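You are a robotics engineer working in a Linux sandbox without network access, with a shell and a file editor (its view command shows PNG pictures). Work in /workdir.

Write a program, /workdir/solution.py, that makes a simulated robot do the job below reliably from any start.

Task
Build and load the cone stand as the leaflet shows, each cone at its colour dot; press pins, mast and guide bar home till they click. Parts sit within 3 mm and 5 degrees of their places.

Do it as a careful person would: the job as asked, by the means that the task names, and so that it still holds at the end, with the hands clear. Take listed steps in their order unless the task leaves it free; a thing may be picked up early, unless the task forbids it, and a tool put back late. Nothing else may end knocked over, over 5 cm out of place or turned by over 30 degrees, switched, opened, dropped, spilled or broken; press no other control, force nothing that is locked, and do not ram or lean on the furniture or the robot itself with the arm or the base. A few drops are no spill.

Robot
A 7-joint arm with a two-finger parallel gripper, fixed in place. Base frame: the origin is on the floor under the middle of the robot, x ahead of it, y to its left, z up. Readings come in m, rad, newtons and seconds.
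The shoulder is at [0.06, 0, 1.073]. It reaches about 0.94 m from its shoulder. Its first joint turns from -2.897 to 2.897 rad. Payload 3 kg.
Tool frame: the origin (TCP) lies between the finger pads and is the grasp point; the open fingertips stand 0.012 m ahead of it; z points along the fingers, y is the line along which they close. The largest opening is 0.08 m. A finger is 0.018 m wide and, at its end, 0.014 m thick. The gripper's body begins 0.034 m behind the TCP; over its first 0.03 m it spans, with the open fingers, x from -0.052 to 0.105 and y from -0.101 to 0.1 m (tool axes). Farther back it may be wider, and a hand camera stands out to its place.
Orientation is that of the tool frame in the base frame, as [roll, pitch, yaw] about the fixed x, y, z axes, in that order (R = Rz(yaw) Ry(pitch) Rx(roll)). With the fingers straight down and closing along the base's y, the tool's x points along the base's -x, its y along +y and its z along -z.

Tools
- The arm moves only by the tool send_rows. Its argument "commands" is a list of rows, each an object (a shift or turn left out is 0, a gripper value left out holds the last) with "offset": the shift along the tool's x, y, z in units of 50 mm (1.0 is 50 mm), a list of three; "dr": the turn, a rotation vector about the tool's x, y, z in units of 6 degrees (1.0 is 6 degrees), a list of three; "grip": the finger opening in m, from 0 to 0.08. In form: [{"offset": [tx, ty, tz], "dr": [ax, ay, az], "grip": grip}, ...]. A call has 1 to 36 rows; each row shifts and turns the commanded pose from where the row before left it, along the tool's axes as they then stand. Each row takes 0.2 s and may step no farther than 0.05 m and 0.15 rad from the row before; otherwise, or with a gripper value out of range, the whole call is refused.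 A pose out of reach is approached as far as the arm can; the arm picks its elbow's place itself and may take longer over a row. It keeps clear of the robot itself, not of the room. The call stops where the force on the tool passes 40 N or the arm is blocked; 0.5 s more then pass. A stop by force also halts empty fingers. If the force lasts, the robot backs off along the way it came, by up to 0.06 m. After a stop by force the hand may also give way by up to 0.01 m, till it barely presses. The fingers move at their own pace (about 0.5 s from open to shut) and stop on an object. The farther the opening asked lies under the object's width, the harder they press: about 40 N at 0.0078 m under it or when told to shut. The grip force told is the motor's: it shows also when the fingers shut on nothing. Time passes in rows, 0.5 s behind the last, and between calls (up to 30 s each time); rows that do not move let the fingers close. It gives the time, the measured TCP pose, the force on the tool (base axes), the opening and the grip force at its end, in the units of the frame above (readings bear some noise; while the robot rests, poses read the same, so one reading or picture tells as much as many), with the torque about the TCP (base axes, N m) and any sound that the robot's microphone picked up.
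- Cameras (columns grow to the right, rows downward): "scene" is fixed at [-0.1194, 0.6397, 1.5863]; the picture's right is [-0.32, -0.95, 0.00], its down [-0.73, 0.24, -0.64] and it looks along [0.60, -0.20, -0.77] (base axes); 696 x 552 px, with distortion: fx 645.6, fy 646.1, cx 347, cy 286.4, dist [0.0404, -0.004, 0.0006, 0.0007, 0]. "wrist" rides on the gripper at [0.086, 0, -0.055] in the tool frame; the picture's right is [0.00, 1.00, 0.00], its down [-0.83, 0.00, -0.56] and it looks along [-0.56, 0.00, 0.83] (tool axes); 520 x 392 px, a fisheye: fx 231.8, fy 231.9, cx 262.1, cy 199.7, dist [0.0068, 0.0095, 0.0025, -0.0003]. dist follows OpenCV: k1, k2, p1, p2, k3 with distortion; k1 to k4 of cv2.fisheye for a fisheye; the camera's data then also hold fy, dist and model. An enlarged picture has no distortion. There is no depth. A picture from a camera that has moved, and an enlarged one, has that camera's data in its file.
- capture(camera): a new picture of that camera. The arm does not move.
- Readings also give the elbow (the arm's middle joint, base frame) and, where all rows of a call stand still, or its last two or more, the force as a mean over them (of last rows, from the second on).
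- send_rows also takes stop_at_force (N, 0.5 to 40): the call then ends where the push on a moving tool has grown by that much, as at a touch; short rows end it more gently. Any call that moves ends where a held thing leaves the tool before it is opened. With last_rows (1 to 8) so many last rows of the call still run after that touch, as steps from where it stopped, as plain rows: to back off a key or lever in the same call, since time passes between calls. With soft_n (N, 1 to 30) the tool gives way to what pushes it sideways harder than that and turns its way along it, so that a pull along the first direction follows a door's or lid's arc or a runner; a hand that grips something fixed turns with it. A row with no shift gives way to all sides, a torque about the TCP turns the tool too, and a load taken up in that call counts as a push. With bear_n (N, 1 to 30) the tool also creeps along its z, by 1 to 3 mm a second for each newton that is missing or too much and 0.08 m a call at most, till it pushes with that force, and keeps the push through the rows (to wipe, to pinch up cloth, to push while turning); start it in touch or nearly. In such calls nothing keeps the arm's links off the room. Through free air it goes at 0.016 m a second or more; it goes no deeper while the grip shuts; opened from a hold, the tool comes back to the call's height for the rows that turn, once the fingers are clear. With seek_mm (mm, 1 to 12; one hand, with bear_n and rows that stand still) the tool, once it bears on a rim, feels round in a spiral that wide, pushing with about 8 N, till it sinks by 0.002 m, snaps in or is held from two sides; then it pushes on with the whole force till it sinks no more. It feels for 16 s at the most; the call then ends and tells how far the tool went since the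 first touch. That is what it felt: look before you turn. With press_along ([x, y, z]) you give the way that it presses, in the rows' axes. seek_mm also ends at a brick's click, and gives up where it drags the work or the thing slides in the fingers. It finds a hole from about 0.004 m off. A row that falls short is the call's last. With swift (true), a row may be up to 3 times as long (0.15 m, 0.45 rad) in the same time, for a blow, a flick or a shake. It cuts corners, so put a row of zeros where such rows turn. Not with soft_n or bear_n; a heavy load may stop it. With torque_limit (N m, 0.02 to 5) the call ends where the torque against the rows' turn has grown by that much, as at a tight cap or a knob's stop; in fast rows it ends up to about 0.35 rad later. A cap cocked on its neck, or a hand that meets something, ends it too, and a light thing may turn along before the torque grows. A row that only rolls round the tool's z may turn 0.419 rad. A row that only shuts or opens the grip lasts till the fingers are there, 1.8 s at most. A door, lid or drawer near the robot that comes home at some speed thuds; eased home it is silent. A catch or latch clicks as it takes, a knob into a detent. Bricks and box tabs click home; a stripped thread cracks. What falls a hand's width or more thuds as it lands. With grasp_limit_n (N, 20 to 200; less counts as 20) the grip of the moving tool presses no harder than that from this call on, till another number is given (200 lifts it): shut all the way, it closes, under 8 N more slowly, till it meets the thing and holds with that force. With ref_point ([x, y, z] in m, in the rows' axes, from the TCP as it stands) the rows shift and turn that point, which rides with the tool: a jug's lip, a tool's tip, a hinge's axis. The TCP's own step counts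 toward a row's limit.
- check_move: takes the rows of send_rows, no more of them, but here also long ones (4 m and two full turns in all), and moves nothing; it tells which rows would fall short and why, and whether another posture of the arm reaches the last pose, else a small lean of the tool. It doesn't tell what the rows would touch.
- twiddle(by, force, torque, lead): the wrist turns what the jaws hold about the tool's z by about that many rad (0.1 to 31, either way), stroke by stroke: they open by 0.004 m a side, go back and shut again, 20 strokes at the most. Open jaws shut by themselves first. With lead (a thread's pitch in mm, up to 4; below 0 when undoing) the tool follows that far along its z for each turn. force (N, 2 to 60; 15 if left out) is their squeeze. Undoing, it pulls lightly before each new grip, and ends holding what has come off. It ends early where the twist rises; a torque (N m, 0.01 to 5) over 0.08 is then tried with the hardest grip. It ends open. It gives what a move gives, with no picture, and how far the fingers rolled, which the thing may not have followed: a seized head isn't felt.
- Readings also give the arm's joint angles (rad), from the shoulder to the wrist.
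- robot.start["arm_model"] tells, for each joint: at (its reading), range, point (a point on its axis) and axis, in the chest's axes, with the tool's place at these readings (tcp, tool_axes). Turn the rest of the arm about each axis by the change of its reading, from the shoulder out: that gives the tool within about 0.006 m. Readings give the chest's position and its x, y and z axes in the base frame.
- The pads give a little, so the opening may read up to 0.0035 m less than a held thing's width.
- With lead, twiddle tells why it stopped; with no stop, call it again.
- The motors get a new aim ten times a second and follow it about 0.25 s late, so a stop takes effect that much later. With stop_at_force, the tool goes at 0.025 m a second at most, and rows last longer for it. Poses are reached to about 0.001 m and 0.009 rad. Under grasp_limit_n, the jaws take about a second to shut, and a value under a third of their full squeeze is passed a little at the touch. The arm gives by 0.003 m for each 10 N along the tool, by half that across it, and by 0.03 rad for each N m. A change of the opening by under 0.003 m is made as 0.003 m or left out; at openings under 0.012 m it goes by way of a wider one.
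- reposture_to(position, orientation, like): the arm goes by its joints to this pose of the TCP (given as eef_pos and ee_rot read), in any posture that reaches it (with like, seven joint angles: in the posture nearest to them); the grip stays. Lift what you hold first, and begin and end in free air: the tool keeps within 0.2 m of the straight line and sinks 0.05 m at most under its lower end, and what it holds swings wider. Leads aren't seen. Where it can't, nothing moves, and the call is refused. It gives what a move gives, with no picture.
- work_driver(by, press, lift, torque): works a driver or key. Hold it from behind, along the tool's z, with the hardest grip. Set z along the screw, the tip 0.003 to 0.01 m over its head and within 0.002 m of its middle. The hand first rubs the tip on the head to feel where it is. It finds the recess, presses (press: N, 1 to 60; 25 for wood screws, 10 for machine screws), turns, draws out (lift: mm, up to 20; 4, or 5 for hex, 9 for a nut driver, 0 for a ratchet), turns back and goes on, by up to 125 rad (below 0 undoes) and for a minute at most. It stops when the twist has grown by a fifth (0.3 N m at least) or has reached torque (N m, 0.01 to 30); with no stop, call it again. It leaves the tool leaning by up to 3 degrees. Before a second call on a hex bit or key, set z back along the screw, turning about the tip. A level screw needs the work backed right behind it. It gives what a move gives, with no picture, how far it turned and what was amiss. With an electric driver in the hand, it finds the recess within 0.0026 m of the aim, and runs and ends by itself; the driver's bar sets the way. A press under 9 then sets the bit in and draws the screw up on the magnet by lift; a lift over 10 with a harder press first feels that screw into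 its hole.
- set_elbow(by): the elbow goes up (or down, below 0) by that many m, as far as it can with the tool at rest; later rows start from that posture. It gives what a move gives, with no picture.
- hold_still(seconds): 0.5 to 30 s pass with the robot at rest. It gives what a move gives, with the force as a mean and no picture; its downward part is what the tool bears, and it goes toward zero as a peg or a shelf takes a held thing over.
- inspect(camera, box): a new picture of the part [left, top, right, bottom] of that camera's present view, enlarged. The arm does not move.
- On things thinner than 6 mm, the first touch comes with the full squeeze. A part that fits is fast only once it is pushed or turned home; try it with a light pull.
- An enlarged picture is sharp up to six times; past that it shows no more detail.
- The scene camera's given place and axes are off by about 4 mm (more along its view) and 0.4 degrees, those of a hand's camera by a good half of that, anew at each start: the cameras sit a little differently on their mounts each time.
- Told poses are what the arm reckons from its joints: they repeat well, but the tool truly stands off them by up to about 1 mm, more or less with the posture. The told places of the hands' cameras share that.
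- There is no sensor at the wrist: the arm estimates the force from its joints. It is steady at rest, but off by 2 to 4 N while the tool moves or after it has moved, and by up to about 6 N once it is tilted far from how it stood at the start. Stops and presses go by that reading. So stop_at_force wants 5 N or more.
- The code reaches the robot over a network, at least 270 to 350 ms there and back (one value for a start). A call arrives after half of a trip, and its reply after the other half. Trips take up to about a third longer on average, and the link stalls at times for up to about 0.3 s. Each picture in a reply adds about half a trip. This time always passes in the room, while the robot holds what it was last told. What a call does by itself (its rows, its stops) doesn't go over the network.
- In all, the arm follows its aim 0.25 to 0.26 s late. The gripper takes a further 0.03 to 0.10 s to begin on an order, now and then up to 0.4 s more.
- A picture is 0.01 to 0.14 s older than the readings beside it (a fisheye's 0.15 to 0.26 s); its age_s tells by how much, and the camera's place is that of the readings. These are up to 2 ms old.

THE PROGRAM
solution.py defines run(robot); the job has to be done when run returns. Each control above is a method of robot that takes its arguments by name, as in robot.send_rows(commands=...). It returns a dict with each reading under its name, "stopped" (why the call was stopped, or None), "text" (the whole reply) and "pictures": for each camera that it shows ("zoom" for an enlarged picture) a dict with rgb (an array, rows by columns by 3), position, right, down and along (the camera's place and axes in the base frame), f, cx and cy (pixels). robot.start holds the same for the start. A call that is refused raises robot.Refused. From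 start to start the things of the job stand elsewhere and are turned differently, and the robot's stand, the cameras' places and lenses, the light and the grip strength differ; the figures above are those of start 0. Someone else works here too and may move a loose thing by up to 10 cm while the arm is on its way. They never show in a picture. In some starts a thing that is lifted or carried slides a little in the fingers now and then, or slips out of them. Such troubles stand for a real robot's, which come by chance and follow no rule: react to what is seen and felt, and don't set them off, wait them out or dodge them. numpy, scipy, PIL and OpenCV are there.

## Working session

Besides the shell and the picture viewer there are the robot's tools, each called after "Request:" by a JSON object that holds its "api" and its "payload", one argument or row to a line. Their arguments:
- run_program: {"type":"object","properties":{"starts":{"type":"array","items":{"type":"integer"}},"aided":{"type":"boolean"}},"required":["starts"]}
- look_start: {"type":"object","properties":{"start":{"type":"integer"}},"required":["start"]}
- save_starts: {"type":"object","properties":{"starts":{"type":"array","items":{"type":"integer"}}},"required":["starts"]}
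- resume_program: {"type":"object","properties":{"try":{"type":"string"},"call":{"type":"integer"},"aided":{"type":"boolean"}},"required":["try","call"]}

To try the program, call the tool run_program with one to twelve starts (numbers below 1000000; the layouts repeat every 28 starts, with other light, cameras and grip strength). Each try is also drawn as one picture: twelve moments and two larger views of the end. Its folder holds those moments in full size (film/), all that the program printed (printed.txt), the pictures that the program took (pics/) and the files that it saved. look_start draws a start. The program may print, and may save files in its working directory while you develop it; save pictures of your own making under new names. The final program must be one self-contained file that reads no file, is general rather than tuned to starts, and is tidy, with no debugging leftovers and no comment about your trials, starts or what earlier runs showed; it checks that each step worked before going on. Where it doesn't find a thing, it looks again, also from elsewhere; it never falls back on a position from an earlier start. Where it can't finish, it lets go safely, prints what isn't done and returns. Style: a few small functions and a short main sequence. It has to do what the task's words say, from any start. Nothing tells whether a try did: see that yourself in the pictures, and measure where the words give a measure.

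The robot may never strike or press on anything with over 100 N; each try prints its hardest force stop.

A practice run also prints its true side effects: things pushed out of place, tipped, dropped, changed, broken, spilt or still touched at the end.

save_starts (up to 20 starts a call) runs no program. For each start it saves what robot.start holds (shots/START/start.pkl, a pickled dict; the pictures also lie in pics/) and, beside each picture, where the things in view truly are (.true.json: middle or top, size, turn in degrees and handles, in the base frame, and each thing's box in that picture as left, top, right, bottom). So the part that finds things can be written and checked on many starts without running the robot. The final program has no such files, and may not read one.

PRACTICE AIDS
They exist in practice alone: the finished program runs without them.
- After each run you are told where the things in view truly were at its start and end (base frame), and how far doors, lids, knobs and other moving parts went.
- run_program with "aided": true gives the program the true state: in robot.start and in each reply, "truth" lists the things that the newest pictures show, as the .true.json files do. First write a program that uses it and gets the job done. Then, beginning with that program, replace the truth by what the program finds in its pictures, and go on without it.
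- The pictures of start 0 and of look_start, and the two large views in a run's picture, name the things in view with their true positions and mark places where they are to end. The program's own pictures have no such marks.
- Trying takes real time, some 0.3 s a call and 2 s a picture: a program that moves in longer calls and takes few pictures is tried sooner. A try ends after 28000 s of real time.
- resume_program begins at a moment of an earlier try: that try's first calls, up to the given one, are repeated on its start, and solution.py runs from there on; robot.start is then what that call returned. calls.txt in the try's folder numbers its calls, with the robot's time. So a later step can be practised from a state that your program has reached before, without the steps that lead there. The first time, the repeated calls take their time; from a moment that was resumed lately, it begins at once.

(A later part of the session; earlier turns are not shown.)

View /workdir/w/a.png

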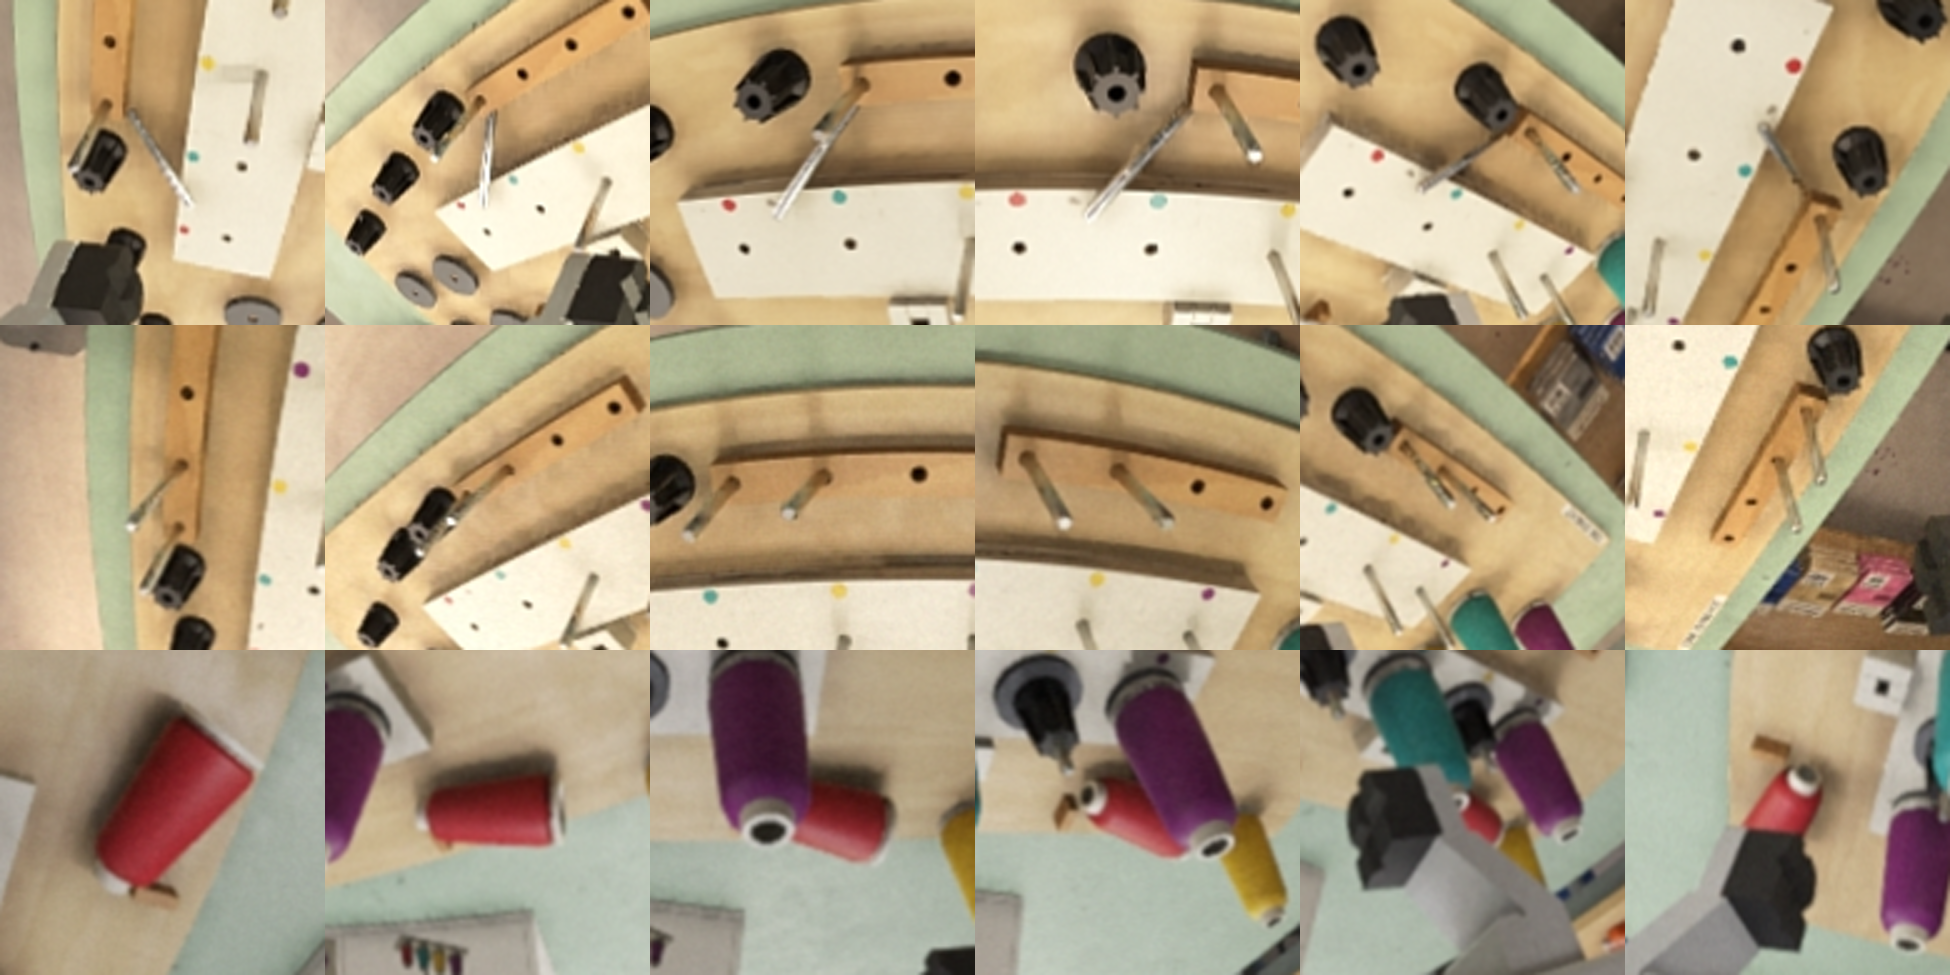

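```bash
cd /workdir; wc -l src/*.py; cat src/10_head.py src/20_shapes.py src/25_kit.py
```

```text
   76 src/10_head.py
   52 src/20_shapes.py
  106 src/25_kit.py
   63 src/30_camera.py
   93 src/40_fit.py
  182 src/50_arm.py
   56 src/60_base.py
  134 src/70_survey.py
   98 src/80_plan.py
   72 src/85_bench.py
  203 src/90_job.py
 1135 total
"""Build and load the overlock cone stand: pins, felt pads, holders, cones, mast, guide bar.

Parts are found with the wrist camera by fitting their outlines, measured again in the hand,
set down by feel and checked by sight.  Lengths are in metres and angles in radians.
"""
import itertools
from collections import namedtuple
from dataclasses import dataclass

import cv2
import numpy as np
from scipy import ndimage
from scipy.optimize import least_squares
from scipy.spatial import cKDTree
from scipy.spatial.transform import Rotation

MM = 0.001
DEG = np.pi / 180
X, Y, Z = np.eye(3)


class Trouble(Exception):
    """A step did not work."""


# ---------------------------------------------------------------- geometry

def unit(v):
    return v / np.maximum(np.linalg.norm(v, axis=-1, keepdims=True), 1e-12)


def turn(vector):
    return cv2.Rodrigues(np.asarray(vector, float))[0]


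def angle(a, b):
    return np.arccos(np.clip(unit(a) @ unit(b), -1, 1))


def swing(a, b):
    """The shortest rotation that takes direction a to direction b."""
    return turn(unit(np.cross(a, b)) * angle(a, b))


def grid(*ranges):
    return np.array(list(itertools.product(*ranges)), float)


class Pose:
    """A place p and axes R; pose @ pose chains them and pose(points) maps points."""

    def __init__(self, p, R=np.eye(3)):
        self.p, self.R = np.array(p, float), np.array(R, float)

    def __matmul__(self, other):
        return Pose(self(other.p), self.R @ other.R)

    def __call__(self, points):
        return np.asarray(points) @ self.R.T + self.p

    @property
    def inv(self):
        return Pose(-self.p @ self.R, self.R.T)

    @property
    def axis(self):
        return self.R[:, 2]

    def shifted(self, by):
        return Pose(self.p + by, self.R)

    def nudged(self, step):
        """Shifted by step[:3] and turned by step[3:], in its own axes."""
        return self @ Pose(step[:3], turn(step[3:]))


# ---------------------------------------------------------------- shapes

Shape = namedtuple("Shape", "skin at along face_a face_b convex sharp")
ROUND = np.array([(np.cos(a), np.sin(a)) for a in np.arange(48) * 7.5 * DEG])


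def oblong(width, depth, chamfer=0):
    x, y = width / 2, depth / 2
    half = np.array([(x, y - chamfer), (x - chamfer, y), (chamfer - x, y), (-x, y - chamfer)])
    return np.r_[half, -half][::1 if chamfer else 2]


def dotted(start, end, pitch):
    count = max(int(np.ceil(np.linalg.norm(end - start, axis=-1).max() / pitch)), 1)
    return np.linspace(start, end, 2 * count + 1)[1::2]


def solid(section, profile, pose=Pose((0, 0, 0)), pitch=2 * MM):
    """Points on the skin and the edges of a cross-section swept along a profile of (scale, height) in mm.

    The profile runs up the outside.  Its first and last entries only tell how the faces go on.
    """
    rings = np.array([np.c_[section * s, np.full(len(section), z)] for s, z in profile]) * MM
    after = np.roll(rings, -1, 1)
    faces = unit(np.cross(after[:-1] - rings[1:], after[1:] - rings[:-1]))
    found = []

    def add(start, end, a, b, convex):
        found.extend((at, unit(end - start), a, b, convex, a @ b < 0.8) for at in dotted(start, end, pitch))

    for i, j in itertools.product(range(1, len(rings) - 1), range(len(section))):
        below, above = faces[i - 1, j], faces[i, j]
        add(rings[i, j], after[i, j], below, above, (rings[i + 1, j] - rings[i, j]) @ below < 0)
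        if i < len(rings) - 2 and profile[i + 1][1] > profile[i][1]:
            add(rings[i, j], rings[i + 1, j], faces[i, j - 1], above, True)
    loops = dotted(rings, after, pitch).swapaxes(0, 1)
    skin = np.concatenate([dotted(a, b, pitch).reshape(-1, 3) for a, b in zip(loops, loops[1:])])
    skin = skin[np.unique(np.round(2 * skin / pitch), axis=0, return_index=True)[1]]
    at, along, a, b, convex, sharp = map(np.array, zip(*found))
    return Shape(pose(skin), pose(at), along @ pose.R.T, a @ pose.R.T, b @ pose.R.T, convex, sharp)


def joined(*solids):
    return Shape(*map(np.concatenate, zip(*solids)))


def block(x, y, z, pitch=4):
    """Points on the faces of a box that spans the given ranges in mm."""
    points = grid(*(np.linspace(a, b, int(np.ceil((b - a) / pitch)) + 1) for a, b in (x, y, z)))
    return points[(points == points.min(0)).any(1) | (points == points.max(0)).any(1)] * MM


# ---------------------------------------------------------------- the kit

# The base's frame has its origin in the middle of its top, x along the row of holes and y toward the mast.
# A part's own frame has its origin under its foot and z along its axis.
BOARD, TABLE = -22 * MM, -32 * MM
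HOLES = grid([-117, -39, 39, 117], [0], [0]) * MM
DOTS = HOLES - 34.5 * MM * Y
SOCKET = np.array([0, 58, 0]) * MM
RACK = grid([-135, -85, -35, 15], [-101], [-21.5]) * MM
PEGS = grid([235, 327], [39, 129], [-15]) * MM
STAND = np.array([165, 129, -22]) * MM
FIXTURES = np.r_[block((-392, 392), (-152, 172), (-23, -22), 2), block((-156, 156), (-41, 41), (-1, 0), 2),
                 block((-20, 20), (41, 74), (9, 10), 2), block((-152, 32), (-113, -89), (-11, -10), 2),
                 block((152, 178), (116, 142), (1, 2), 2), block((-113, -101), (122, 146), (-5, -4), 2),
                 block((41, 53), (122, 146), (-5, -4), 2),
                 *(peg + block((-4, 4), (-4, 4), (7, 8), 2) for peg in PEGS)]

PIN_SHAPE = solid(ROUND, [(0, 0), (3, 0), (4, 1.3), (4, 82.7), (2.4, 85), (0, 85)])
PAD_SHAPE, SQUASHED_PAD = (solid(ROUND * (1, squash), [(4.5, 1), (5.5, 0), (28, 0), (28, 8), (5.5, 8), (4.5, 7)])
                           for squash in (1, 0.85))
HOLDER_SHAPE = joined(solid(ROUND, [(4.4, 1), (4.4, 0), (18, 0), (18, 6), (12.5, 40), (12.4, 40.5)]),
                      solid(ROUND, [(10.5, 39), (10.5, 40), (4.4, 40), (4.4, 39)]))
CONE_SHAPE = solid(ROUND, [(0, 0), (26.3, 0), (26.3, 6), (27.6, 16.8), (21.3, 91), (12.2, 101.5), (11.5, 110),
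                           (8.4, 110), (8.4, 100)])
MAST_SHAPE = solid(oblong(12, 8, 1), [(0, 0), (0.8, 0), (1, 1), (1, 209), (0.8, 210), (0, 210)])
BAR_SHAPE = joined(solid(oblong(12, 5), [(0, -130), (1, -130), (1, 130), (0, 130)],
                         Pose(Z * 21.6 * MM, np.c_[Y, Z, X]), 5 * MM),
                   solid(oblong(19.4, 15.4), [(0, 0), (1, 0), (1, 17), (1, 18)], pitch=MM),
                   *(solid(ROUND[::3], [(4.4, -0.7), (5.9, -0.7), (5.9, 0.7), (4.4, 0.7)],
                           Pose(hole + Z * 31.7 * MM, np.c_[Z, X, Y])) for hole in HOLES))

# Colours: log red over green, log blue over green and log brightness, each against the board's wood, and tolerances.
COLOURS = {"table": ((-0.21, 0.08, -0.2), (0.09, 0.12, 0.7)), "green": ((-1.0, -0.3, -1.2), (0.55, 0.3, 0.9)),
           "white": ((-0.11, 0.19, 0.2), (0.08, 0.09, 0.22)), "grey": ((-0.11, 0.25, -0.3), (0.08, 0.08, 0.25)),
           "black": ((-0.03, 0.12, -1.8), (0.22, 0.22, 0.9)),
           "purple": ((0.65, 0.8, -0.85), (0.35, 0.38, 0.8)), "yellow": ((0.12, -0.95, -0.6), (0.2, 0.5, 0.8)),
           "teal": ((-0.87, 0.17, -0.75), (0.42, 0.2, 0.8)), "red": ((1.0, 0.14, -1.1), (0.45, 0.22, 0.8))}


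@dataclass(eq=False)
class Kind:
    name: str
    shape: Shape
    length: float
    width: float
    grip: float  # how far over its foot it is held
    seat: float  # how far over the base its foot ends
    entry: float = 70 * MM  # how far over the base its foot first meets what it goes onto or into
    slide: float = 0  # how far it may be left to slide down by itself
    sunk: float = 0  # how much of it is hidden where it stands
    squeeze: float = 0  # the opening that holds it
    round: bool = True
    sides: tuple = (0,)  # the ways in which it can be gripped, in degrees round its axis
    rolls: tuple = (0,)  # how far it lets the closing fingers rock it, in degrees
    clicks: bool = False
    reversible: bool = False
    colour: str = None
    clear: float = 0.6  # how well its outline fits a close picture
    held: Shape = None  # its shape in the fingers, if they squash it

    @property
    def opening(self):
        return min(self.width + 0.024, 0.08)

    @property
    def spins(self):
        """The turns round its axis that leave it as it was."""
        count = 24 if self.round else 2
        return [Pose((0, 0, 0), turn(Z * 2 * np.pi * i / count)) for i in range(count)]


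PIN = Kind("pin", PIN_SHAPE, 0.085, 0.008, 0.075, -0.015, entry=0, sunk=0.018, clicks=True, clear=0.7)
PAD = Kind("felt pad", PAD_SHAPE, 0.008, 0.056, 0.009, 0, slide=0.045, squeeze=0.047, reversible=True, colour="grey",
           held=SQUASHED_PAD)
HOLDER = Kind("holder", HOLDER_SHAPE, 0.04, 0.033, 0.028, 0.008, slide=0.035, rolls=(0, 10, -10, 20, -20), colour="black")
CONES = [Kind(colour + " cone", CONE_SHAPE, 0.11, 0.046, 0.083, 0.008, slide=0.003, colour=colour)
         for colour in ("purple", "yellow", "teal", "red")]
MAST = Kind("mast", MAST_SHAPE, 0.21, 0.012, 0.198, -0.016, entry=0.01, sunk=0.036, round=False, sides=(0, 90),
            clicks=True, reversible=True, clear=0.48)
BAR = Kind("guide bar", BAR_SHAPE, 0.026, 0.015, 0.021, 0.178, entry=0.194, round=False, rolls=HOLDER.rolls, clicks=True,
           colour="white", clear=0.34)


@dataclass(eq=False)
class Part:
    kind: Kind
    pose: Pose

    @property
    def middle(self):
        return self.pose(Z * self.kind.length / 2)

    @property
    def upright(self):
        return self.pose.axis[2] > 0.95

    @property
    def ends(self):
        """Its pose and, if either end may go first, its pose when turned over."""
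        return [self.pose, self.pose @ Pose(Z * self.kind.length, turn(X * np.pi))][:1 + self.kind.reversible]

    @property
    def skin(self):
        return self.pose(self.kind.shape.skin)
```

```bash
cd /workdir; cat src/30_camera.py src/40_fit.py src/50_arm.py
```

```text
# ---------------------------------------------------------------- pictures

class View:
    """A picture and its camera, corrected by `mount` (a shift and a turn in the camera's axes)."""

    def __init__(self, data, mount=np.zeros(6)):
        u, _, v = np.linalg.svd(np.stack([data["right"], data["down"], data["along"]], 1))
        self.told = Pose(data["position"], u @ v)
        self.pose = self.told.nudged(mount)
        self.f = np.array([data["f"], data.get("fy", data["f"])])
        self.centre = np.array([data["cx"], data["cy"]])
        self.model, self.dist = data.get("model"), data.get("dist")
        self.rgb, self.blurs = data["rgb"], {}
        self.hidden = np.zeros(self.rgb.shape[:2], np.uint8)
        if self.model == "fisheye":
            rows, columns = np.indices(self.hidden.shape)
            self.hidden[np.hypot(columns - data["cx"], rows - data["cy"]) > 1.08 * data["f"]] = 1

    def pixels(self, points):
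        q = self.pose.inv(points)
        if self.model == "fisheye":
            r = np.maximum(np.hypot(q[..., 0], q[..., 1]), 1e-9)
            t = np.arctan2(r, q[..., 2])
            flat = q[..., :2] * (t * np.polyval([*self.dist[::-1], 1], t * t) / r)[..., None]
        else:
            flat = q[..., :2] / np.maximum(q[..., 2:], 1e-3)
            if self.model:
                flat = flat * (1 + self.dist[0] * (flat ** 2).sum(-1, keepdims=True))
        return flat * self.f + self.centre

    def on_level(self, pixels, height):
        """The points at a height that the pixels show (not for the fisheye)."""
        flat = (pixels - self.centre) / self.f
        if self.model:
            flat = flat / (1 + self.dist[0] * (flat ** 2).sum(-1, keepdims=True))
        rays = np.c_[flat, np.ones(len(flat))] @ self.pose.R.T
        return self.pose.p + rays * (height - self.pose.p[2]) / np.minimum(rays[:, 2:], -1e-3)

    def hide(self, points):
        """Leave out what the hull of these points covers."""
        points = points[self.pose.inv(points)[:, 2] > 0.005]
        if len(points):
            hull = cv2.convexHull(np.clip(self.pixels(points), -30000, 30000).astype("i4"))
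            cv2.fillConvexPoly(self.hidden, hull, 1)

    def shows(self, pixels):
        height, width = self.hidden.shape
        x, y = np.moveaxis(np.round(pixels).astype(int), -1, 0)
        inside = (x > 1) & (y > 1) & (x < width - 2) & (y < height - 2)
        return inside & (self.hidden[np.clip(y, 0, height - 1), np.clip(x, 0, width - 1)] == 0)

    def blurred(self, sigma):
        level = max(-1, round(2 * np.log2(sigma)))
        if level not in self.blurs:
            self.blurs[level] = cv2.GaussianBlur(self.rgb.astype("f4"), (0, 0), 2 ** (level / 2))
        return self.blurs[level]


def sample(image, pixels):
    """The image's values at a table of pixels."""
    return cv2.remap(image, pixels.astype("f4"), None, cv2.INTER_LINEAR, borderMode=cv2.BORDER_REPLICATE)


# ---------------------------------------------------------------- fitting outlines to pictures

STEPS = np.arange(-12, 13)


def outline(shape, pose, view):
    """The edge points that a camera sees, and their outward normals across the line of sight."""
    sight = pose.inv(view.pose.p) - shape.at
    a, b = (shape.face_a * sight).sum(1) > 0, (shape.face_b * sight).sum(1) > 0
    keep = np.flatnonzero(((a != b) & shape.convex) | (a & b & shape.sharp))
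    keep = keep[view.shows(view.pixels(pose(shape.at[keep])))]
    normal = unit(np.cross(shape.along[keep], sight[keep]))
    normal *= np.where(((shape.face_a[keep] + shape.face_b[keep]) * normal).sum(1) < 0, -1, 1)[:, None]
    return pose(shape.at[keep]), normal @ pose.R.T


def edge_strength(view, points, normals, step):
    """Edges met across each outline point: their offsets (in steps) and strengths (0 to 1)."""
    at = view.pixels(points)
    across = view.pixels(points + normals * step) - at
    image = view.blurred(0.6 * np.median(np.linalg.norm(across, axis=1)))
    line = at[:, None] + across[:, None] * np.arange(STEPS[0] - 2, STEPS[-1] + 3)[:, None]
    aside = across[:, None, ::-1] * (1.5, -1.5)
    left, right = sample(image, line + aside), sample(image, line - aside)
    seen = (left + right + sample(image, line)) / 3
    level = np.sqrt(np.median(seen.mean(2), axis=1)[:, None] / 128 + 0.1)
    change = np.linalg.norm(seen[:, 2:] - seen[:, :-2], axis=2) / level
    slant = np.linalg.norm(left - right, axis=2)[:, 1:-1] / level
    before, here, after = change[:, :-2], change[:, 1:-1], change[:, 2:]
    offset = STEPS + np.clip((after - before) / (2 * np.maximum(2 * here - before - after, 1e-6)), -0.5, 0.5)
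    clear = np.maximum(here - slant[:, 1:-1], 0) ** 2
    return offset, clear / (clear + 12 ** 2) * (here >= before) * (here > after)


def best_step(slopes, offsets, strengths, so_far, wide):
    """The step of the pose that brings most outline points onto edges, and how well each then lies on one."""
    table = np.pad(np.minimum(ndimage.gaussian_filter1d(strengths, 1, axis=1, mode="constant"), 0.4), ((0, 0), (1, 1)))

    def best(tries):
        index = np.clip(np.round(tries @ slopes.T) - STEPS[0] + 1, 0, len(STEPS) + 1).astype(int)
        return tries[(table[np.arange(len(table)), index].mean(1) - 0.002 * ((so_far + tries) ** 2).sum(1)).argmax()]

    def near(width):
        return strengths * np.exp(-0.5 * ((offsets - (slopes @ step)[:, None]) / width) ** 2)

    step, random = np.zeros(6), np.random.default_rng(0)
    for scale in np.array([1, 0.5, 0.25])[:3 * wide] * min(1, 9 / np.abs(slopes).sum(1).mean()):
        step = best(np.r_[[step], step + random.normal(size=(400, 6)) * scale])
    for way in np.linalg.eigh(slopes.T @ slopes)[1].T[::-1]:
        step = best(step + np.linspace(-8, 8, 17)[:, None] * way / max(np.abs(slopes @ way).max(), 5))
    for width in (2, 1.5, 1.5, 1, 1, 1):
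        pull = near(width)
        weight = pull.sum(1) / (pull.sum(1) + 0.3) / (4 * width ** 2)
        aim = (pull * offsets).sum(1) / (pull.sum(1) + 1e-9)
        step = np.linalg.solve((slopes.T * weight) @ slopes + np.eye(6), slopes.T @ (weight * aim) - so_far)
    return step, near(2).max(1)


def fit(shape, guess, views, frame, shifts, turns, finest=0.15 * MM):
    """The pose that lays the outline on the pictures' edges, and the share of it that found one.

    The guess may be off by about `shifts` (mm) along and `turns` (degrees) round the axes of `frame`.
    """
    spread, total = np.r_[np.multiply(shifts, MM), np.multiply(turns, DEG)], np.zeros(6)
    local = frame.inv @ guess
    sway = np.linalg.norm(np.cross(local(shape.at)[::7, None], np.diag(spread[3:])), axis=2).max()
    pitch = max(np.linalg.norm(spread[:3]) + sway, 4 * finest) / 6
    for stage, pitch in enumerate([pitch, *np.geomspace(pitch, finest, 2 + int(np.log2(max(pitch / finest, 1))))]):
        now, found = frame.nudged(total * spread), []
        for view in views:
            at, normal = outline(shape, now @ local, view)
            if len(at):
                slopes = np.c_[normal @ now.R, np.cross(at - now.p, normal) @ now.R] * spread / pitch
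                found.append((slopes, *edge_strength(view, at, normal, pitch)))
        if sum(len(one[0]) for one in found) < 20:
            return guess, 0.0
        step, on_edge = best_step(*map(np.concatenate, zip(*found)), total, stage < 2)
        total = total + step
    return frame.nudged(total * spread) @ local, float(on_edge.sum() / (len(on_edge) + 30))


def refit(part, views, shifts, turns, finest=0.15 * MM):
    """The part where the pictures show it, and how well it fits.  It may be off across, up and in its lean."""
    frame = Pose(part.middle, turn(Z * yaw_of(part.pose.R)))
    spin = 0 if part.kind.round and part.upright else turns[1]
    shape = part.kind.shape
    if part.kind.sunk and part.upright:
        shape = Shape(shape.skin, *(column[shape.at[:, 2] > part.kind.sunk] for column in shape[1:]))
    pose, quality = fit(shape, part.pose, views, frame, (shifts[0], shifts[0], shifts[1]),
                        (turns[0], turns[0], spin), finest)
    return Part(part.kind, pose), quality


# ---------------------------------------------------------------- the arm

LENS = Pose((0.086, 0, -0.055), np.c_[Y, turn(Y * -34.2 * DEG) @ -X, turn(Y * -34.2 * DEG) @ Z])
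PALM = block((-21, 21), (-102, 102), (-100, -34), 6)
HAND = np.r_[PALM, block((-32, 32), (-102, 102), (-100, -60), 8), block((-52, -31), (-18, 18), (-85, -47), 6),
             block((75, 107), (-14, 14), (-80, -47), 6), block((30, 80), (-6, 6), (-100, -66), 6),
             block((-46, 46), (-65, 90), (-160, -100), 10), block((-48, 48), (-48, 48), (-270, -160), 12)]
FINGER = np.r_[block((-9.5, 9.5), (0, 14), (-8, 12), 4), block((-10.5, 10.5), (0, 26), (-36, -8), 4)]
BALL = unit(block((-1, 1), (-1, 1), (-1, 1), 0.3))


def fingers(opening):
    return [(FINGER + Y * opening / 2) * (1, side, 1) for side in (1, -1)]


def facing(yaw, tilt=0.0):
    """Tool axes with the fingers down, the camera looking toward `yaw` and the tips swung that way by `tilt`."""
    return turn(Z * yaw) @ turn(Y * (np.pi - tilt))


def yaw_of(R):
    return np.arctan2(-R[0, 1], R[1, 1])


def wrapped(a):
    return (a + np.pi) % (2 * np.pi) - np.pi


class Joints:
    """The arm's joints: they tell in advance which poses it reaches, and where its wrist then is."""

    def __init__(self, start):
        model = start["arm_model"]
        chest = Pose(start["chest position"], np.transpose(start["chest axes"]))
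        self.at, (self.low, self.high) = np.array(model["at"]), np.transpose(model["range"]) + [[0.1], [-0.1]]
        self.low[3] = 0.75  # the elbow keeps a little bend
        self.points, self.axes = chest(model["point"]), np.array(model["axis"]) @ chest.R.T
        self.tool = chest @ Pose(model["tcp"], np.transpose(model["tool_axes"]))

    def bearing(self, pose):
        return np.arctan2(*(pose.p - self.points[0])[1::-1])

    def twist(self, pose):
        """Roughly the last joint's angle at a pose."""
        middle = (self.low[6] + self.high[6]) / 2
        return middle + wrapped(self.bearing(pose) - yaw_of(pose.R) - middle)

    def forward(self, q):
        R, p, points, axes = np.tile(np.eye(3), (len(q), 1, 1)), np.zeros((len(q), 3)), [], []
        for j in range(7):
            axes.append(R @ self.axes[j])
            points.append(R @ self.points[j] + p)
            step = Rotation.from_rotvec(axes[j] * (q[:, j:j + 1] - self.at[j])).as_matrix()
            R, p = step @ R, np.einsum("nij,nj->ni", step, p - points[j]) + points[j]
        return R @ self.tool.p + p, R @ self.tool.R, np.stack(points, 1), np.stack(axes, 1)

    def solve(self, poses):
        """For each pose: whether it is reached, the joint angles, and points on the wrist."""
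        goal_p, goal_R = np.array([pose.p for pose in poses]), np.array([pose.R for pose in poses])
        q = np.array([(self.bearing(pose), 0.3, 0, 1.8, 0, 1.0, self.twist(pose)) for pose in poses])
        for _ in range(20):
            p, R, points, axes = self.forward(q)
            miss = np.c_[goal_p - p, 0.3 * Rotation.from_matrix(goal_R @ R.swapaxes(1, 2)).as_rotvec()]
            J = np.concatenate([np.cross(axes, p[:, None] - points), 0.3 * axes], 2)
            step = (J @ np.linalg.solve(J.swapaxes(1, 2) @ J + 2e-4 * np.eye(6), miss[..., None]))[..., 0]
            q = np.clip(q + step / np.maximum(np.abs(step).max(1, keepdims=True) / 0.4, 1), self.low, self.high)
        wrist = [points[:, 5, None] + axes[:, 5, None] * side + 0.055 * BALL for side in (-0.06, 0, 0.06)]
        return np.linalg.norm(miss, axis=1) < 1.5 * MM, q, np.concatenate(wrist, 1)

    def line(self, a, b, step=0.04):
        """Poses that ease from a to b in a straight line, turning the way that the last joint allows."""
        spin = wrapped(self.bearing(b) - self.bearing(a)) - self.twist(b) + self.twist(a)
        lean = Rotation.from_matrix(a.R.T @ turn(-Z * spin) @ b.R).as_rotvec()
        rows = max(np.linalg.norm(b.p - a.p), 0.3 * (abs(spin) + np.linalg.norm(lean))) / step
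        pace = np.ones(max(int(np.ceil(rows)), 1) + (rows > 1.5))
        if len(pace) > 2:
            pace[[0, -1]] = 0.5
        return [Pose(a.p + (b.p - a.p) * t, turn(Z * spin * t) @ a.R @ turn(lean * t))
                for t in np.cumsum(pace) / pace.sum()]


def as_rows(path):
    steps = [a.inv @ b for a, b in zip(path, path[1:])]
    return [{"offset": (s.p / 0.05).tolist(), "dr": (Rotation.from_matrix(s.R).as_rotvec() / (6 * DEG)).tolist()}
            for s in steps]


class Arm:
    """Moves the tool and takes pictures.  `pose` is where the tool was last sent, as the wrist camera tells it."""

    def __init__(self, robot):
        self.robot, self.reading, self.joints = robot, robot.start, Joints(robot.start)
        self.fisheye, self.mount = View(robot.start["pictures"]["wrist"]), np.zeros(6)
        self.offset, self.clicked = Pose((0, 0, 0)), False
        self.pose = self.measured

    @property
    def reckoned(self):
        return Pose(self.reading["eef_pos"], Rotation.from_euler("xyz", self.reading["ee_rot"]).as_matrix())

    @property
    def measured(self):
        return self.offset @ self.reckoned

    @property
    def opening(self):
        return self.reading["gripper_width"]

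    def follow(self, path, grip=None, **options):
        """Run through the poses; False if something stopped the tool on the way."""
        for first in range(0, len(path), 36):
            part = path[first:first + 36]
            rows = as_rows([self.pose, *part])
            if grip is not None:
                rows[0]["grip"] = float(grip)
            self.reading = self.robot.send_rows(commands=rows, **options)
            self.clicked |= "snap" in str(self.reading.get("heard"))
            if self.reading["stopped"] or any("out of reach" in key for key in self.reading):
                self.pose = self.measured
                return False
            self.pose = part[-1]
        return True

    def go(self, *stops, **options):
        """Move in straight lines from stop to stop, and come to rest at each."""
        legs = zip((self.pose, *stops), stops)
        return self.follow([pose for a, b in legs for pose in [*self.joints.line(a, b), b]], **options)

    def ease(self, *stops, **options):
        """Like `go`, but making up for how far the tool now stands off."""
        self.pose = self.measured
        return self.go(*stops, **options)

    def settle(self, pose):
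        """Go to a pose as exactly as can be."""
        self.go(pose)
        for _ in range(3):
            if np.linalg.norm((self.measured.p - pose.p)[:2]) > 0.35 * MM:
                self.ease(pose)

    def feel(self, way):
        """Bear lightly on a rim and feel round for the hole."""
        self.follow([self.pose] * 2, bear_n=9, seek_mm=3, press_along=(way @ self.pose.R).tolist())
        self.pose = self.measured

    @property
    def askew(self):
        """Whether the elbow has wandered to one side."""
        return abs(self.reading["joint angles"][2]) > 0.7

    def straighten(self):
        like = self.joints.solve([self.pose])[1][0].tolist()
        self.reading = self.robot.reposture_to(position=self.reading["eef_pos"], orientation=self.reading["ee_rot"], like=like)
        self.pose = self.measured

    def grip(self, opening):
        self.follow([self.pose] * 4, grip=opening)

    def looks(self, part):
        """An enlarged picture of a part, and of a long part a second one of what lies near its foot."""
        skin = part.skin
        reach = np.linalg.norm(skin - part.pose.p, axis=1)
        return [self.look(points) for points in [skin, skin[reach < 0.055]][:1 + (reach.max() > 0.125)]]

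    def look(self, points=None):
        """A wrist picture, enlarged round the points if some are given and in view."""
        low = high = [0, 0]
        if points is not None:
            self.fisheye.pose = (self.pose @ LENS).nudged(self.mount)
            pixels, size = self.fisheye.pixels(points), self.fisheye.hidden.shape[::-1]
            low, high = np.clip([pixels.min(0) - 12, pixels.max(0) + 12], 0, size).astype(int).tolist()
        if min(np.subtract(high, low)) < 10:
            view = View(self.robot.capture(camera="wrist")["pictures"]["wrist"], self.mount)
        else:
            view = View(self.robot.inspect(camera="wrist", box=low + high)["pictures"]["zoom"], self.mount)
        self.pose = view.told @ LENS.inv
        self.offset = self.pose @ self.reckoned.inv
        for body in [PALM, *fingers(self.opening)]:
            view.hide(self.pose(body))
        return view
```

```bash
cd /workdir; cat src/60_base.py src/70_survey.py
```

```text
# ---------------------------------------------------------------- finding the base

MARKS = np.r_[HOLES, DOTS]


def spots(view, size):
    """Pixels of the round spots, about `size` pixels wide, that stand out from a plain ground."""
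    ground = cv2.medianBlur(view.rgb, 2 * int(1.5 * size) + 1)
    depth = 1 - (view.blurred(0.7) / (ground + 1.0)).min(-1)
    labels, found = ndimage.label(depth > 0.22)[0], [np.zeros((0, 2))]
    for number, box in enumerate(ndimage.find_objects(labels), 1):
        spot = labels[box] == number
        if 0.1 < spot.sum() / size ** 2 < 3 and spot.mean() > 0.55:
            weight = np.clip(depth[box] / np.percentile(depth[box][spot], 40) - 0.2, 0, 0.6)
            y, x = ndimage.center_of_mass(weight * ndimage.binary_dilation(spot))
            found.append([(x + box[1].start, y + box[0].start)])
    return np.concatenate(found)


def find_marks(view, height):
    """The base's rough pose from one picture and the pixels of its marks (nan where not seen), or None."""
    middle = view.on_level(np.array([view.rgb.shape[1::-1]]) / 2, height)
    pixels = spots(view, min(9 * MM * view.f[0] / view.pose.inv(middle)[0, 2], 40))
    places = view.on_level(pixels, height)
    colours = sample(view.blurred(0.7), pixels[None])[0].max(1) if len(pixels) else []
    best, most = None, 6
    for a, b in itertools.permutations(places, 2):
        scale = np.linalg.norm(b - a) / np.linalg.norm(HOLES[3] - HOLES[0])
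        if abs(scale - 1) < 0.08:
            base = Pose((a + b) / 2, np.c_[unit(b - a), np.cross(Z, unit(b - a)), Z])
            local = base.inv(places) / scale
            base.p = view.pose.p + (base.p - view.pose.p) / scale
            misses, index = cKDTree(local).query(MARKS)
            seen, on_base = misses < 4 * MM, (np.abs(local[:, :2]) < (0.145, 0.038)).all(1).sum()
            worth = 1.5 * seen.sum() - 0.5 * on_base
            if worth >= most and colours[index[:4]].mean() < colours[index[4:]].mean():
                best, most = (base, np.where(seen[:, None], pixels[index], np.nan)), worth
    return best


def measure_base(guess, sightings):
    """The base's pose and how the camera sits on its mount, from the marks seen from several sides."""
    def base_at(x):
        return guess.nudged(np.r_[x[6:9], 0, 0, x[9]])

    def misses(x):
        marks, errors = base_at(x)(MARKS), []
        for view, pixels in sightings:
            view.pose = view.told.nudged(x[:6])
            errors.append((view.pixels(marks) - pixels) / view.f * view.pose.inv(marks)[:, 2:])
        return np.r_[np.nan_to_num(np.ravel(errors)) / MM, x[:6] / 0.02]

    x = least_squares(misses, np.zeros(10), loss="soft_l1", f_scale=0.3, x_scale=MM).x
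    return base_at(x), x[:6], np.percentile(np.abs(misses(x)), 90) * MM


# ---------------------------------------------------------------- finding things on the table

def tints(view, base):
    """A picture's colours in the terms of COLOURS."""
    logs = np.log(view.blurred(0.7) + 8)
    board = view.pixels(base(grid(np.arange(-0.38, 0.38, 0.01), np.arange(-0.14, 0.16, 0.01), [BOARD])))
    logs -= np.median(sample(logs, board[None])[0, view.shows(board)], axis=0)
    return logs @ np.array([[1, -1, 0], [0, -1, 1], [1 / 3, 1 / 3, 1 / 3]], "f4").T


def likeness(tint, colour):
    middle, tolerance = np.array(COLOURS[colour], "f4")
    return np.exp(-0.7 * np.square(np.square((tint - middle) / tolerance)).sum(-1))


class Volume:
    """The space over the table, and the colour that each cell of it has in pictures from several sides."""
    CELL, CORNER, SIZE = 5 * MM, np.array([-0.56, -0.24, TABLE]), (240, 130, 28)

    def __init__(self, base, views):
        self.base, self.layers = base, []
        self.cells = self.CORNER + self.CELL * np.moveaxis(np.indices(self.SIZE), 0, -1)
        points = base(self.cells.reshape(self.SIZE[0], -1, 3))
        for view in views:
            pixels = view.pixels(points).astype("f4")
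            weight = view.shows(pixels) * 0.3 / np.linalg.norm(points - view.pose.p, axis=-1)
            self.layers.append((view, tints(view, base), pixels, weight.astype("f4").reshape(self.SIZE)))

    def votes(self, colour):
        return np.array([sample(likeness(tint, colour), pixels).reshape(self.SIZE) * (weight > 0)
                         for _, tint, pixels, weight in self.layers])

    def like(self, colour):
        weights = np.array([layer[-1] for layer in self.layers])
        return (self.votes(colour) * weights).sum(0) / (0.3 + weights.sum(0))

    def search(self, like, inside, outside, rests, least):
        """Poses, best first, that put the points `inside` on high values of `like` and those `outside` on low ones."""
        like = np.pad(np.moveaxis(like, 2, 0), ((0, 0), (60, 60), (60, 60)), "edge")

        def mean_at(points):
            index = np.round((points - Z * TABLE) / self.CELL).astype(int) + (60, 60, 0)
            return sum(like[np.clip(k, 0, len(like) - 1), i:i + self.SIZE[0], j:j + self.SIZE[1]]
                       for i, j, k in index) / len(index)

        worth = np.array([mean_at(rest(inside)) - mean_at(rest(outside)) for rest in rests])
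        best = worth.max(0)
        peaks = np.argwhere((best == ndimage.maximum_filter(best, 9)) & (best > least))
        return [self.base @ rests[worth[:, i, j].argmax()].shifted(self.cells[i, j, 0] * (1, 1, 0))
                for i, j in sorted(peaks, key=lambda peak: -best[tuple(peak)])]

    def guesses(self, kind, count):
        """Where parts of a kind seem to stand or lie, going by their colour."""
        like, levels, yaws = self.like(kind.colour), (BOARD, TABLE), [turn(Z * a * DEG) for a in range(0, 360, 10)]
        if kind is BAR:
            along, top = np.arange(-0.125, 0.126, 0.01), [0.025]
            inside = grid(along, [0], top)
            outside = np.r_[grid(along, (-0.015, 0.015), top), grid([-0.14, 0.14] * 8, [0], top)]
            ways = [[Pose(Z * z, turn(Z * a * DEG)) for z in levels for a in range(0, 180, 4)]]
            like, count = like * (np.abs(self.cells[..., :2]) > (0.17, 0.055)).any(-1), 1
        else:
            some = np.random.default_rng(0).choice(len(kind.shape.at), 80)
            at, outward = kind.shape.at[some], unit(kind.shape.face_a + kind.shape.face_b)[some]
            inside, outside = at - 3 * MM * outward, at + 10 * MM * outward
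            lying = [Pose(Z * (z + kind.width / 2), R @ turn(X * np.pi / 2)) @ Pose(-Z * kind.length / 2)
                     for z in levels for R in yaws]
            ways = [[Pose(Z * z) for z in levels], lying][:1 if kind is PAD else 2]
        return [Part(kind, pose) for rests in ways for pose in self.search(like, inside, outside, rests, 0.12)[:count]]

    def cones_by_dots(self):
        """The kinds of cone in the order of the coloured dots."""
        white = np.array(COLOURS["white"][0])
        seen = np.median([sample(tint, view.pixels(self.base(DOTS))[None])[0] for view, tint, _, _ in self.layers], 0)
        return max(itertools.permutations(CONES), key=lambda order: (
            unit((seen - white)[:, :2]) * unit(([COLOURS[kind.colour][0] for kind in order] - white)[:, :2])).sum())

    def furniture(self):
        """Points on top of the leaflet and the basket, which are found by how they cover the table."""
        x, y = np.moveaxis(self.cells[..., 0, :2], -1, 0)
        covered = (1 - self.votes("table").max(0)[..., 0]) * ((np.abs(x) > 0.395) | (y > 0.175)) * (y > 0)
        basket = covered * (self.like("green")[..., :16].max(2) > 0.4) > 0.5
        basket = ndimage.binary_opening(ndimage.binary_closing(basket, iterations=3), np.ones((12, 12)))
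        tops = self.cells[basket, 0][:, None] + block((-4, 4), (-4, 4), (99, 100), 2)
        rests = [Pose(Z * TABLE, turn(Z * a * DEG)) for a in range(-30, 31, 2)]
        along = np.arange(-0.2, 0.21, 0.01)
        leaflet = self.search((covered * ~basket * (np.abs(x) < 0.4))[..., None], grid(along, (0.008, 0.03), [0]),
                              np.r_[grid(along, [-0.008], [0]), grid((-0.22, 0.22), (0.01, 0.02, 0.03, 0.04), [0])],
                              rests, 0.25)
        sheet = block((-215, 215), (0, 305), (0, 1), 1.5) @ turn(X * 60 * DEG).T
        return np.concatenate([self.base(tops.reshape(-1, 3)), *(pose(sheet) for pose in leaflet[:1])])


def variants(part):
    """The part at every lean."""
    axes = [turn(Z * around) @ turn(Y * lean) for lean in np.arange(0, 181, 40) * DEG
            for around in np.linspace(0, 2 * np.pi, max(round(9 * np.sin(lean)), 1), endpoint=False)]
    return [Part(part.kind, Pose(part.middle, R) @ Pose(-Z * part.kind.length / 2)) for R in axes]


def recognise(guess, views):
    """The part that fits best near a guess, and how well."""
    found = [refit(guess, views, (4, 4), (1 if guess.kind is BAR else 5, 6), 0.4 * MM)]
    if guess.kind is HOLDER and 0.1 < found[0][1] < 0.33:
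        found += [refit(other, views, (4, 3), (15, 15), 0.4 * MM) for other in variants(found[0][0])]
    return max(found, key=lambda one: one[1])


def find(homes, guesses, views, ground, taken):
    """The parts that fit well near the guesses, best first.  They neither float nor stand in each other."""
    found = [refit(home, views, (1.5, 0.3), (0.5, 1), 0.4 * MM) for home in homes]
    for guess in guesses:
        if not any(quality > 0.2 + 0.1 * (part.kind is HOLDER) and same_place(part, guess) for part, quality in found):
            found.append(recognise(guess, views))
    chosen = []
    for part, quality in sorted(found, key=lambda one: -one[1]):
        rests = ground.lift(part.skin, 2 * MM) > -6 * MM
        if quality > (0.1 if part.kind is BAR else 0.13) and rests and not any(same_place(part, other) for other in chosen + taken):
            chosen.append(levelled(part, ground.base))
    return chosen


def levelled(part, base):
    """A part that all but stands on the board, the table or a peg is taken to stand there."""
    foot = base.inv(part.pose.p)
    level = min([0, BOARD, TABLE, *PEGS[:part.kind is PAD, 2]], key=lambda z: abs(z - foot[2]))
    if angle(part.pose.axis, Z) > 4 * DEG or abs(level - foot[2]) > 5 * MM or part.kind.sunk:
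        return part
    return Part(part.kind, Pose((*part.middle[:2], base.p[2] + level), swing(part.pose.axis, Z) @ part.pose.R))


def same_place(a, b):
    return a.kind is b.kind and np.linalg.norm(a.middle - b.middle) < 0.03
```

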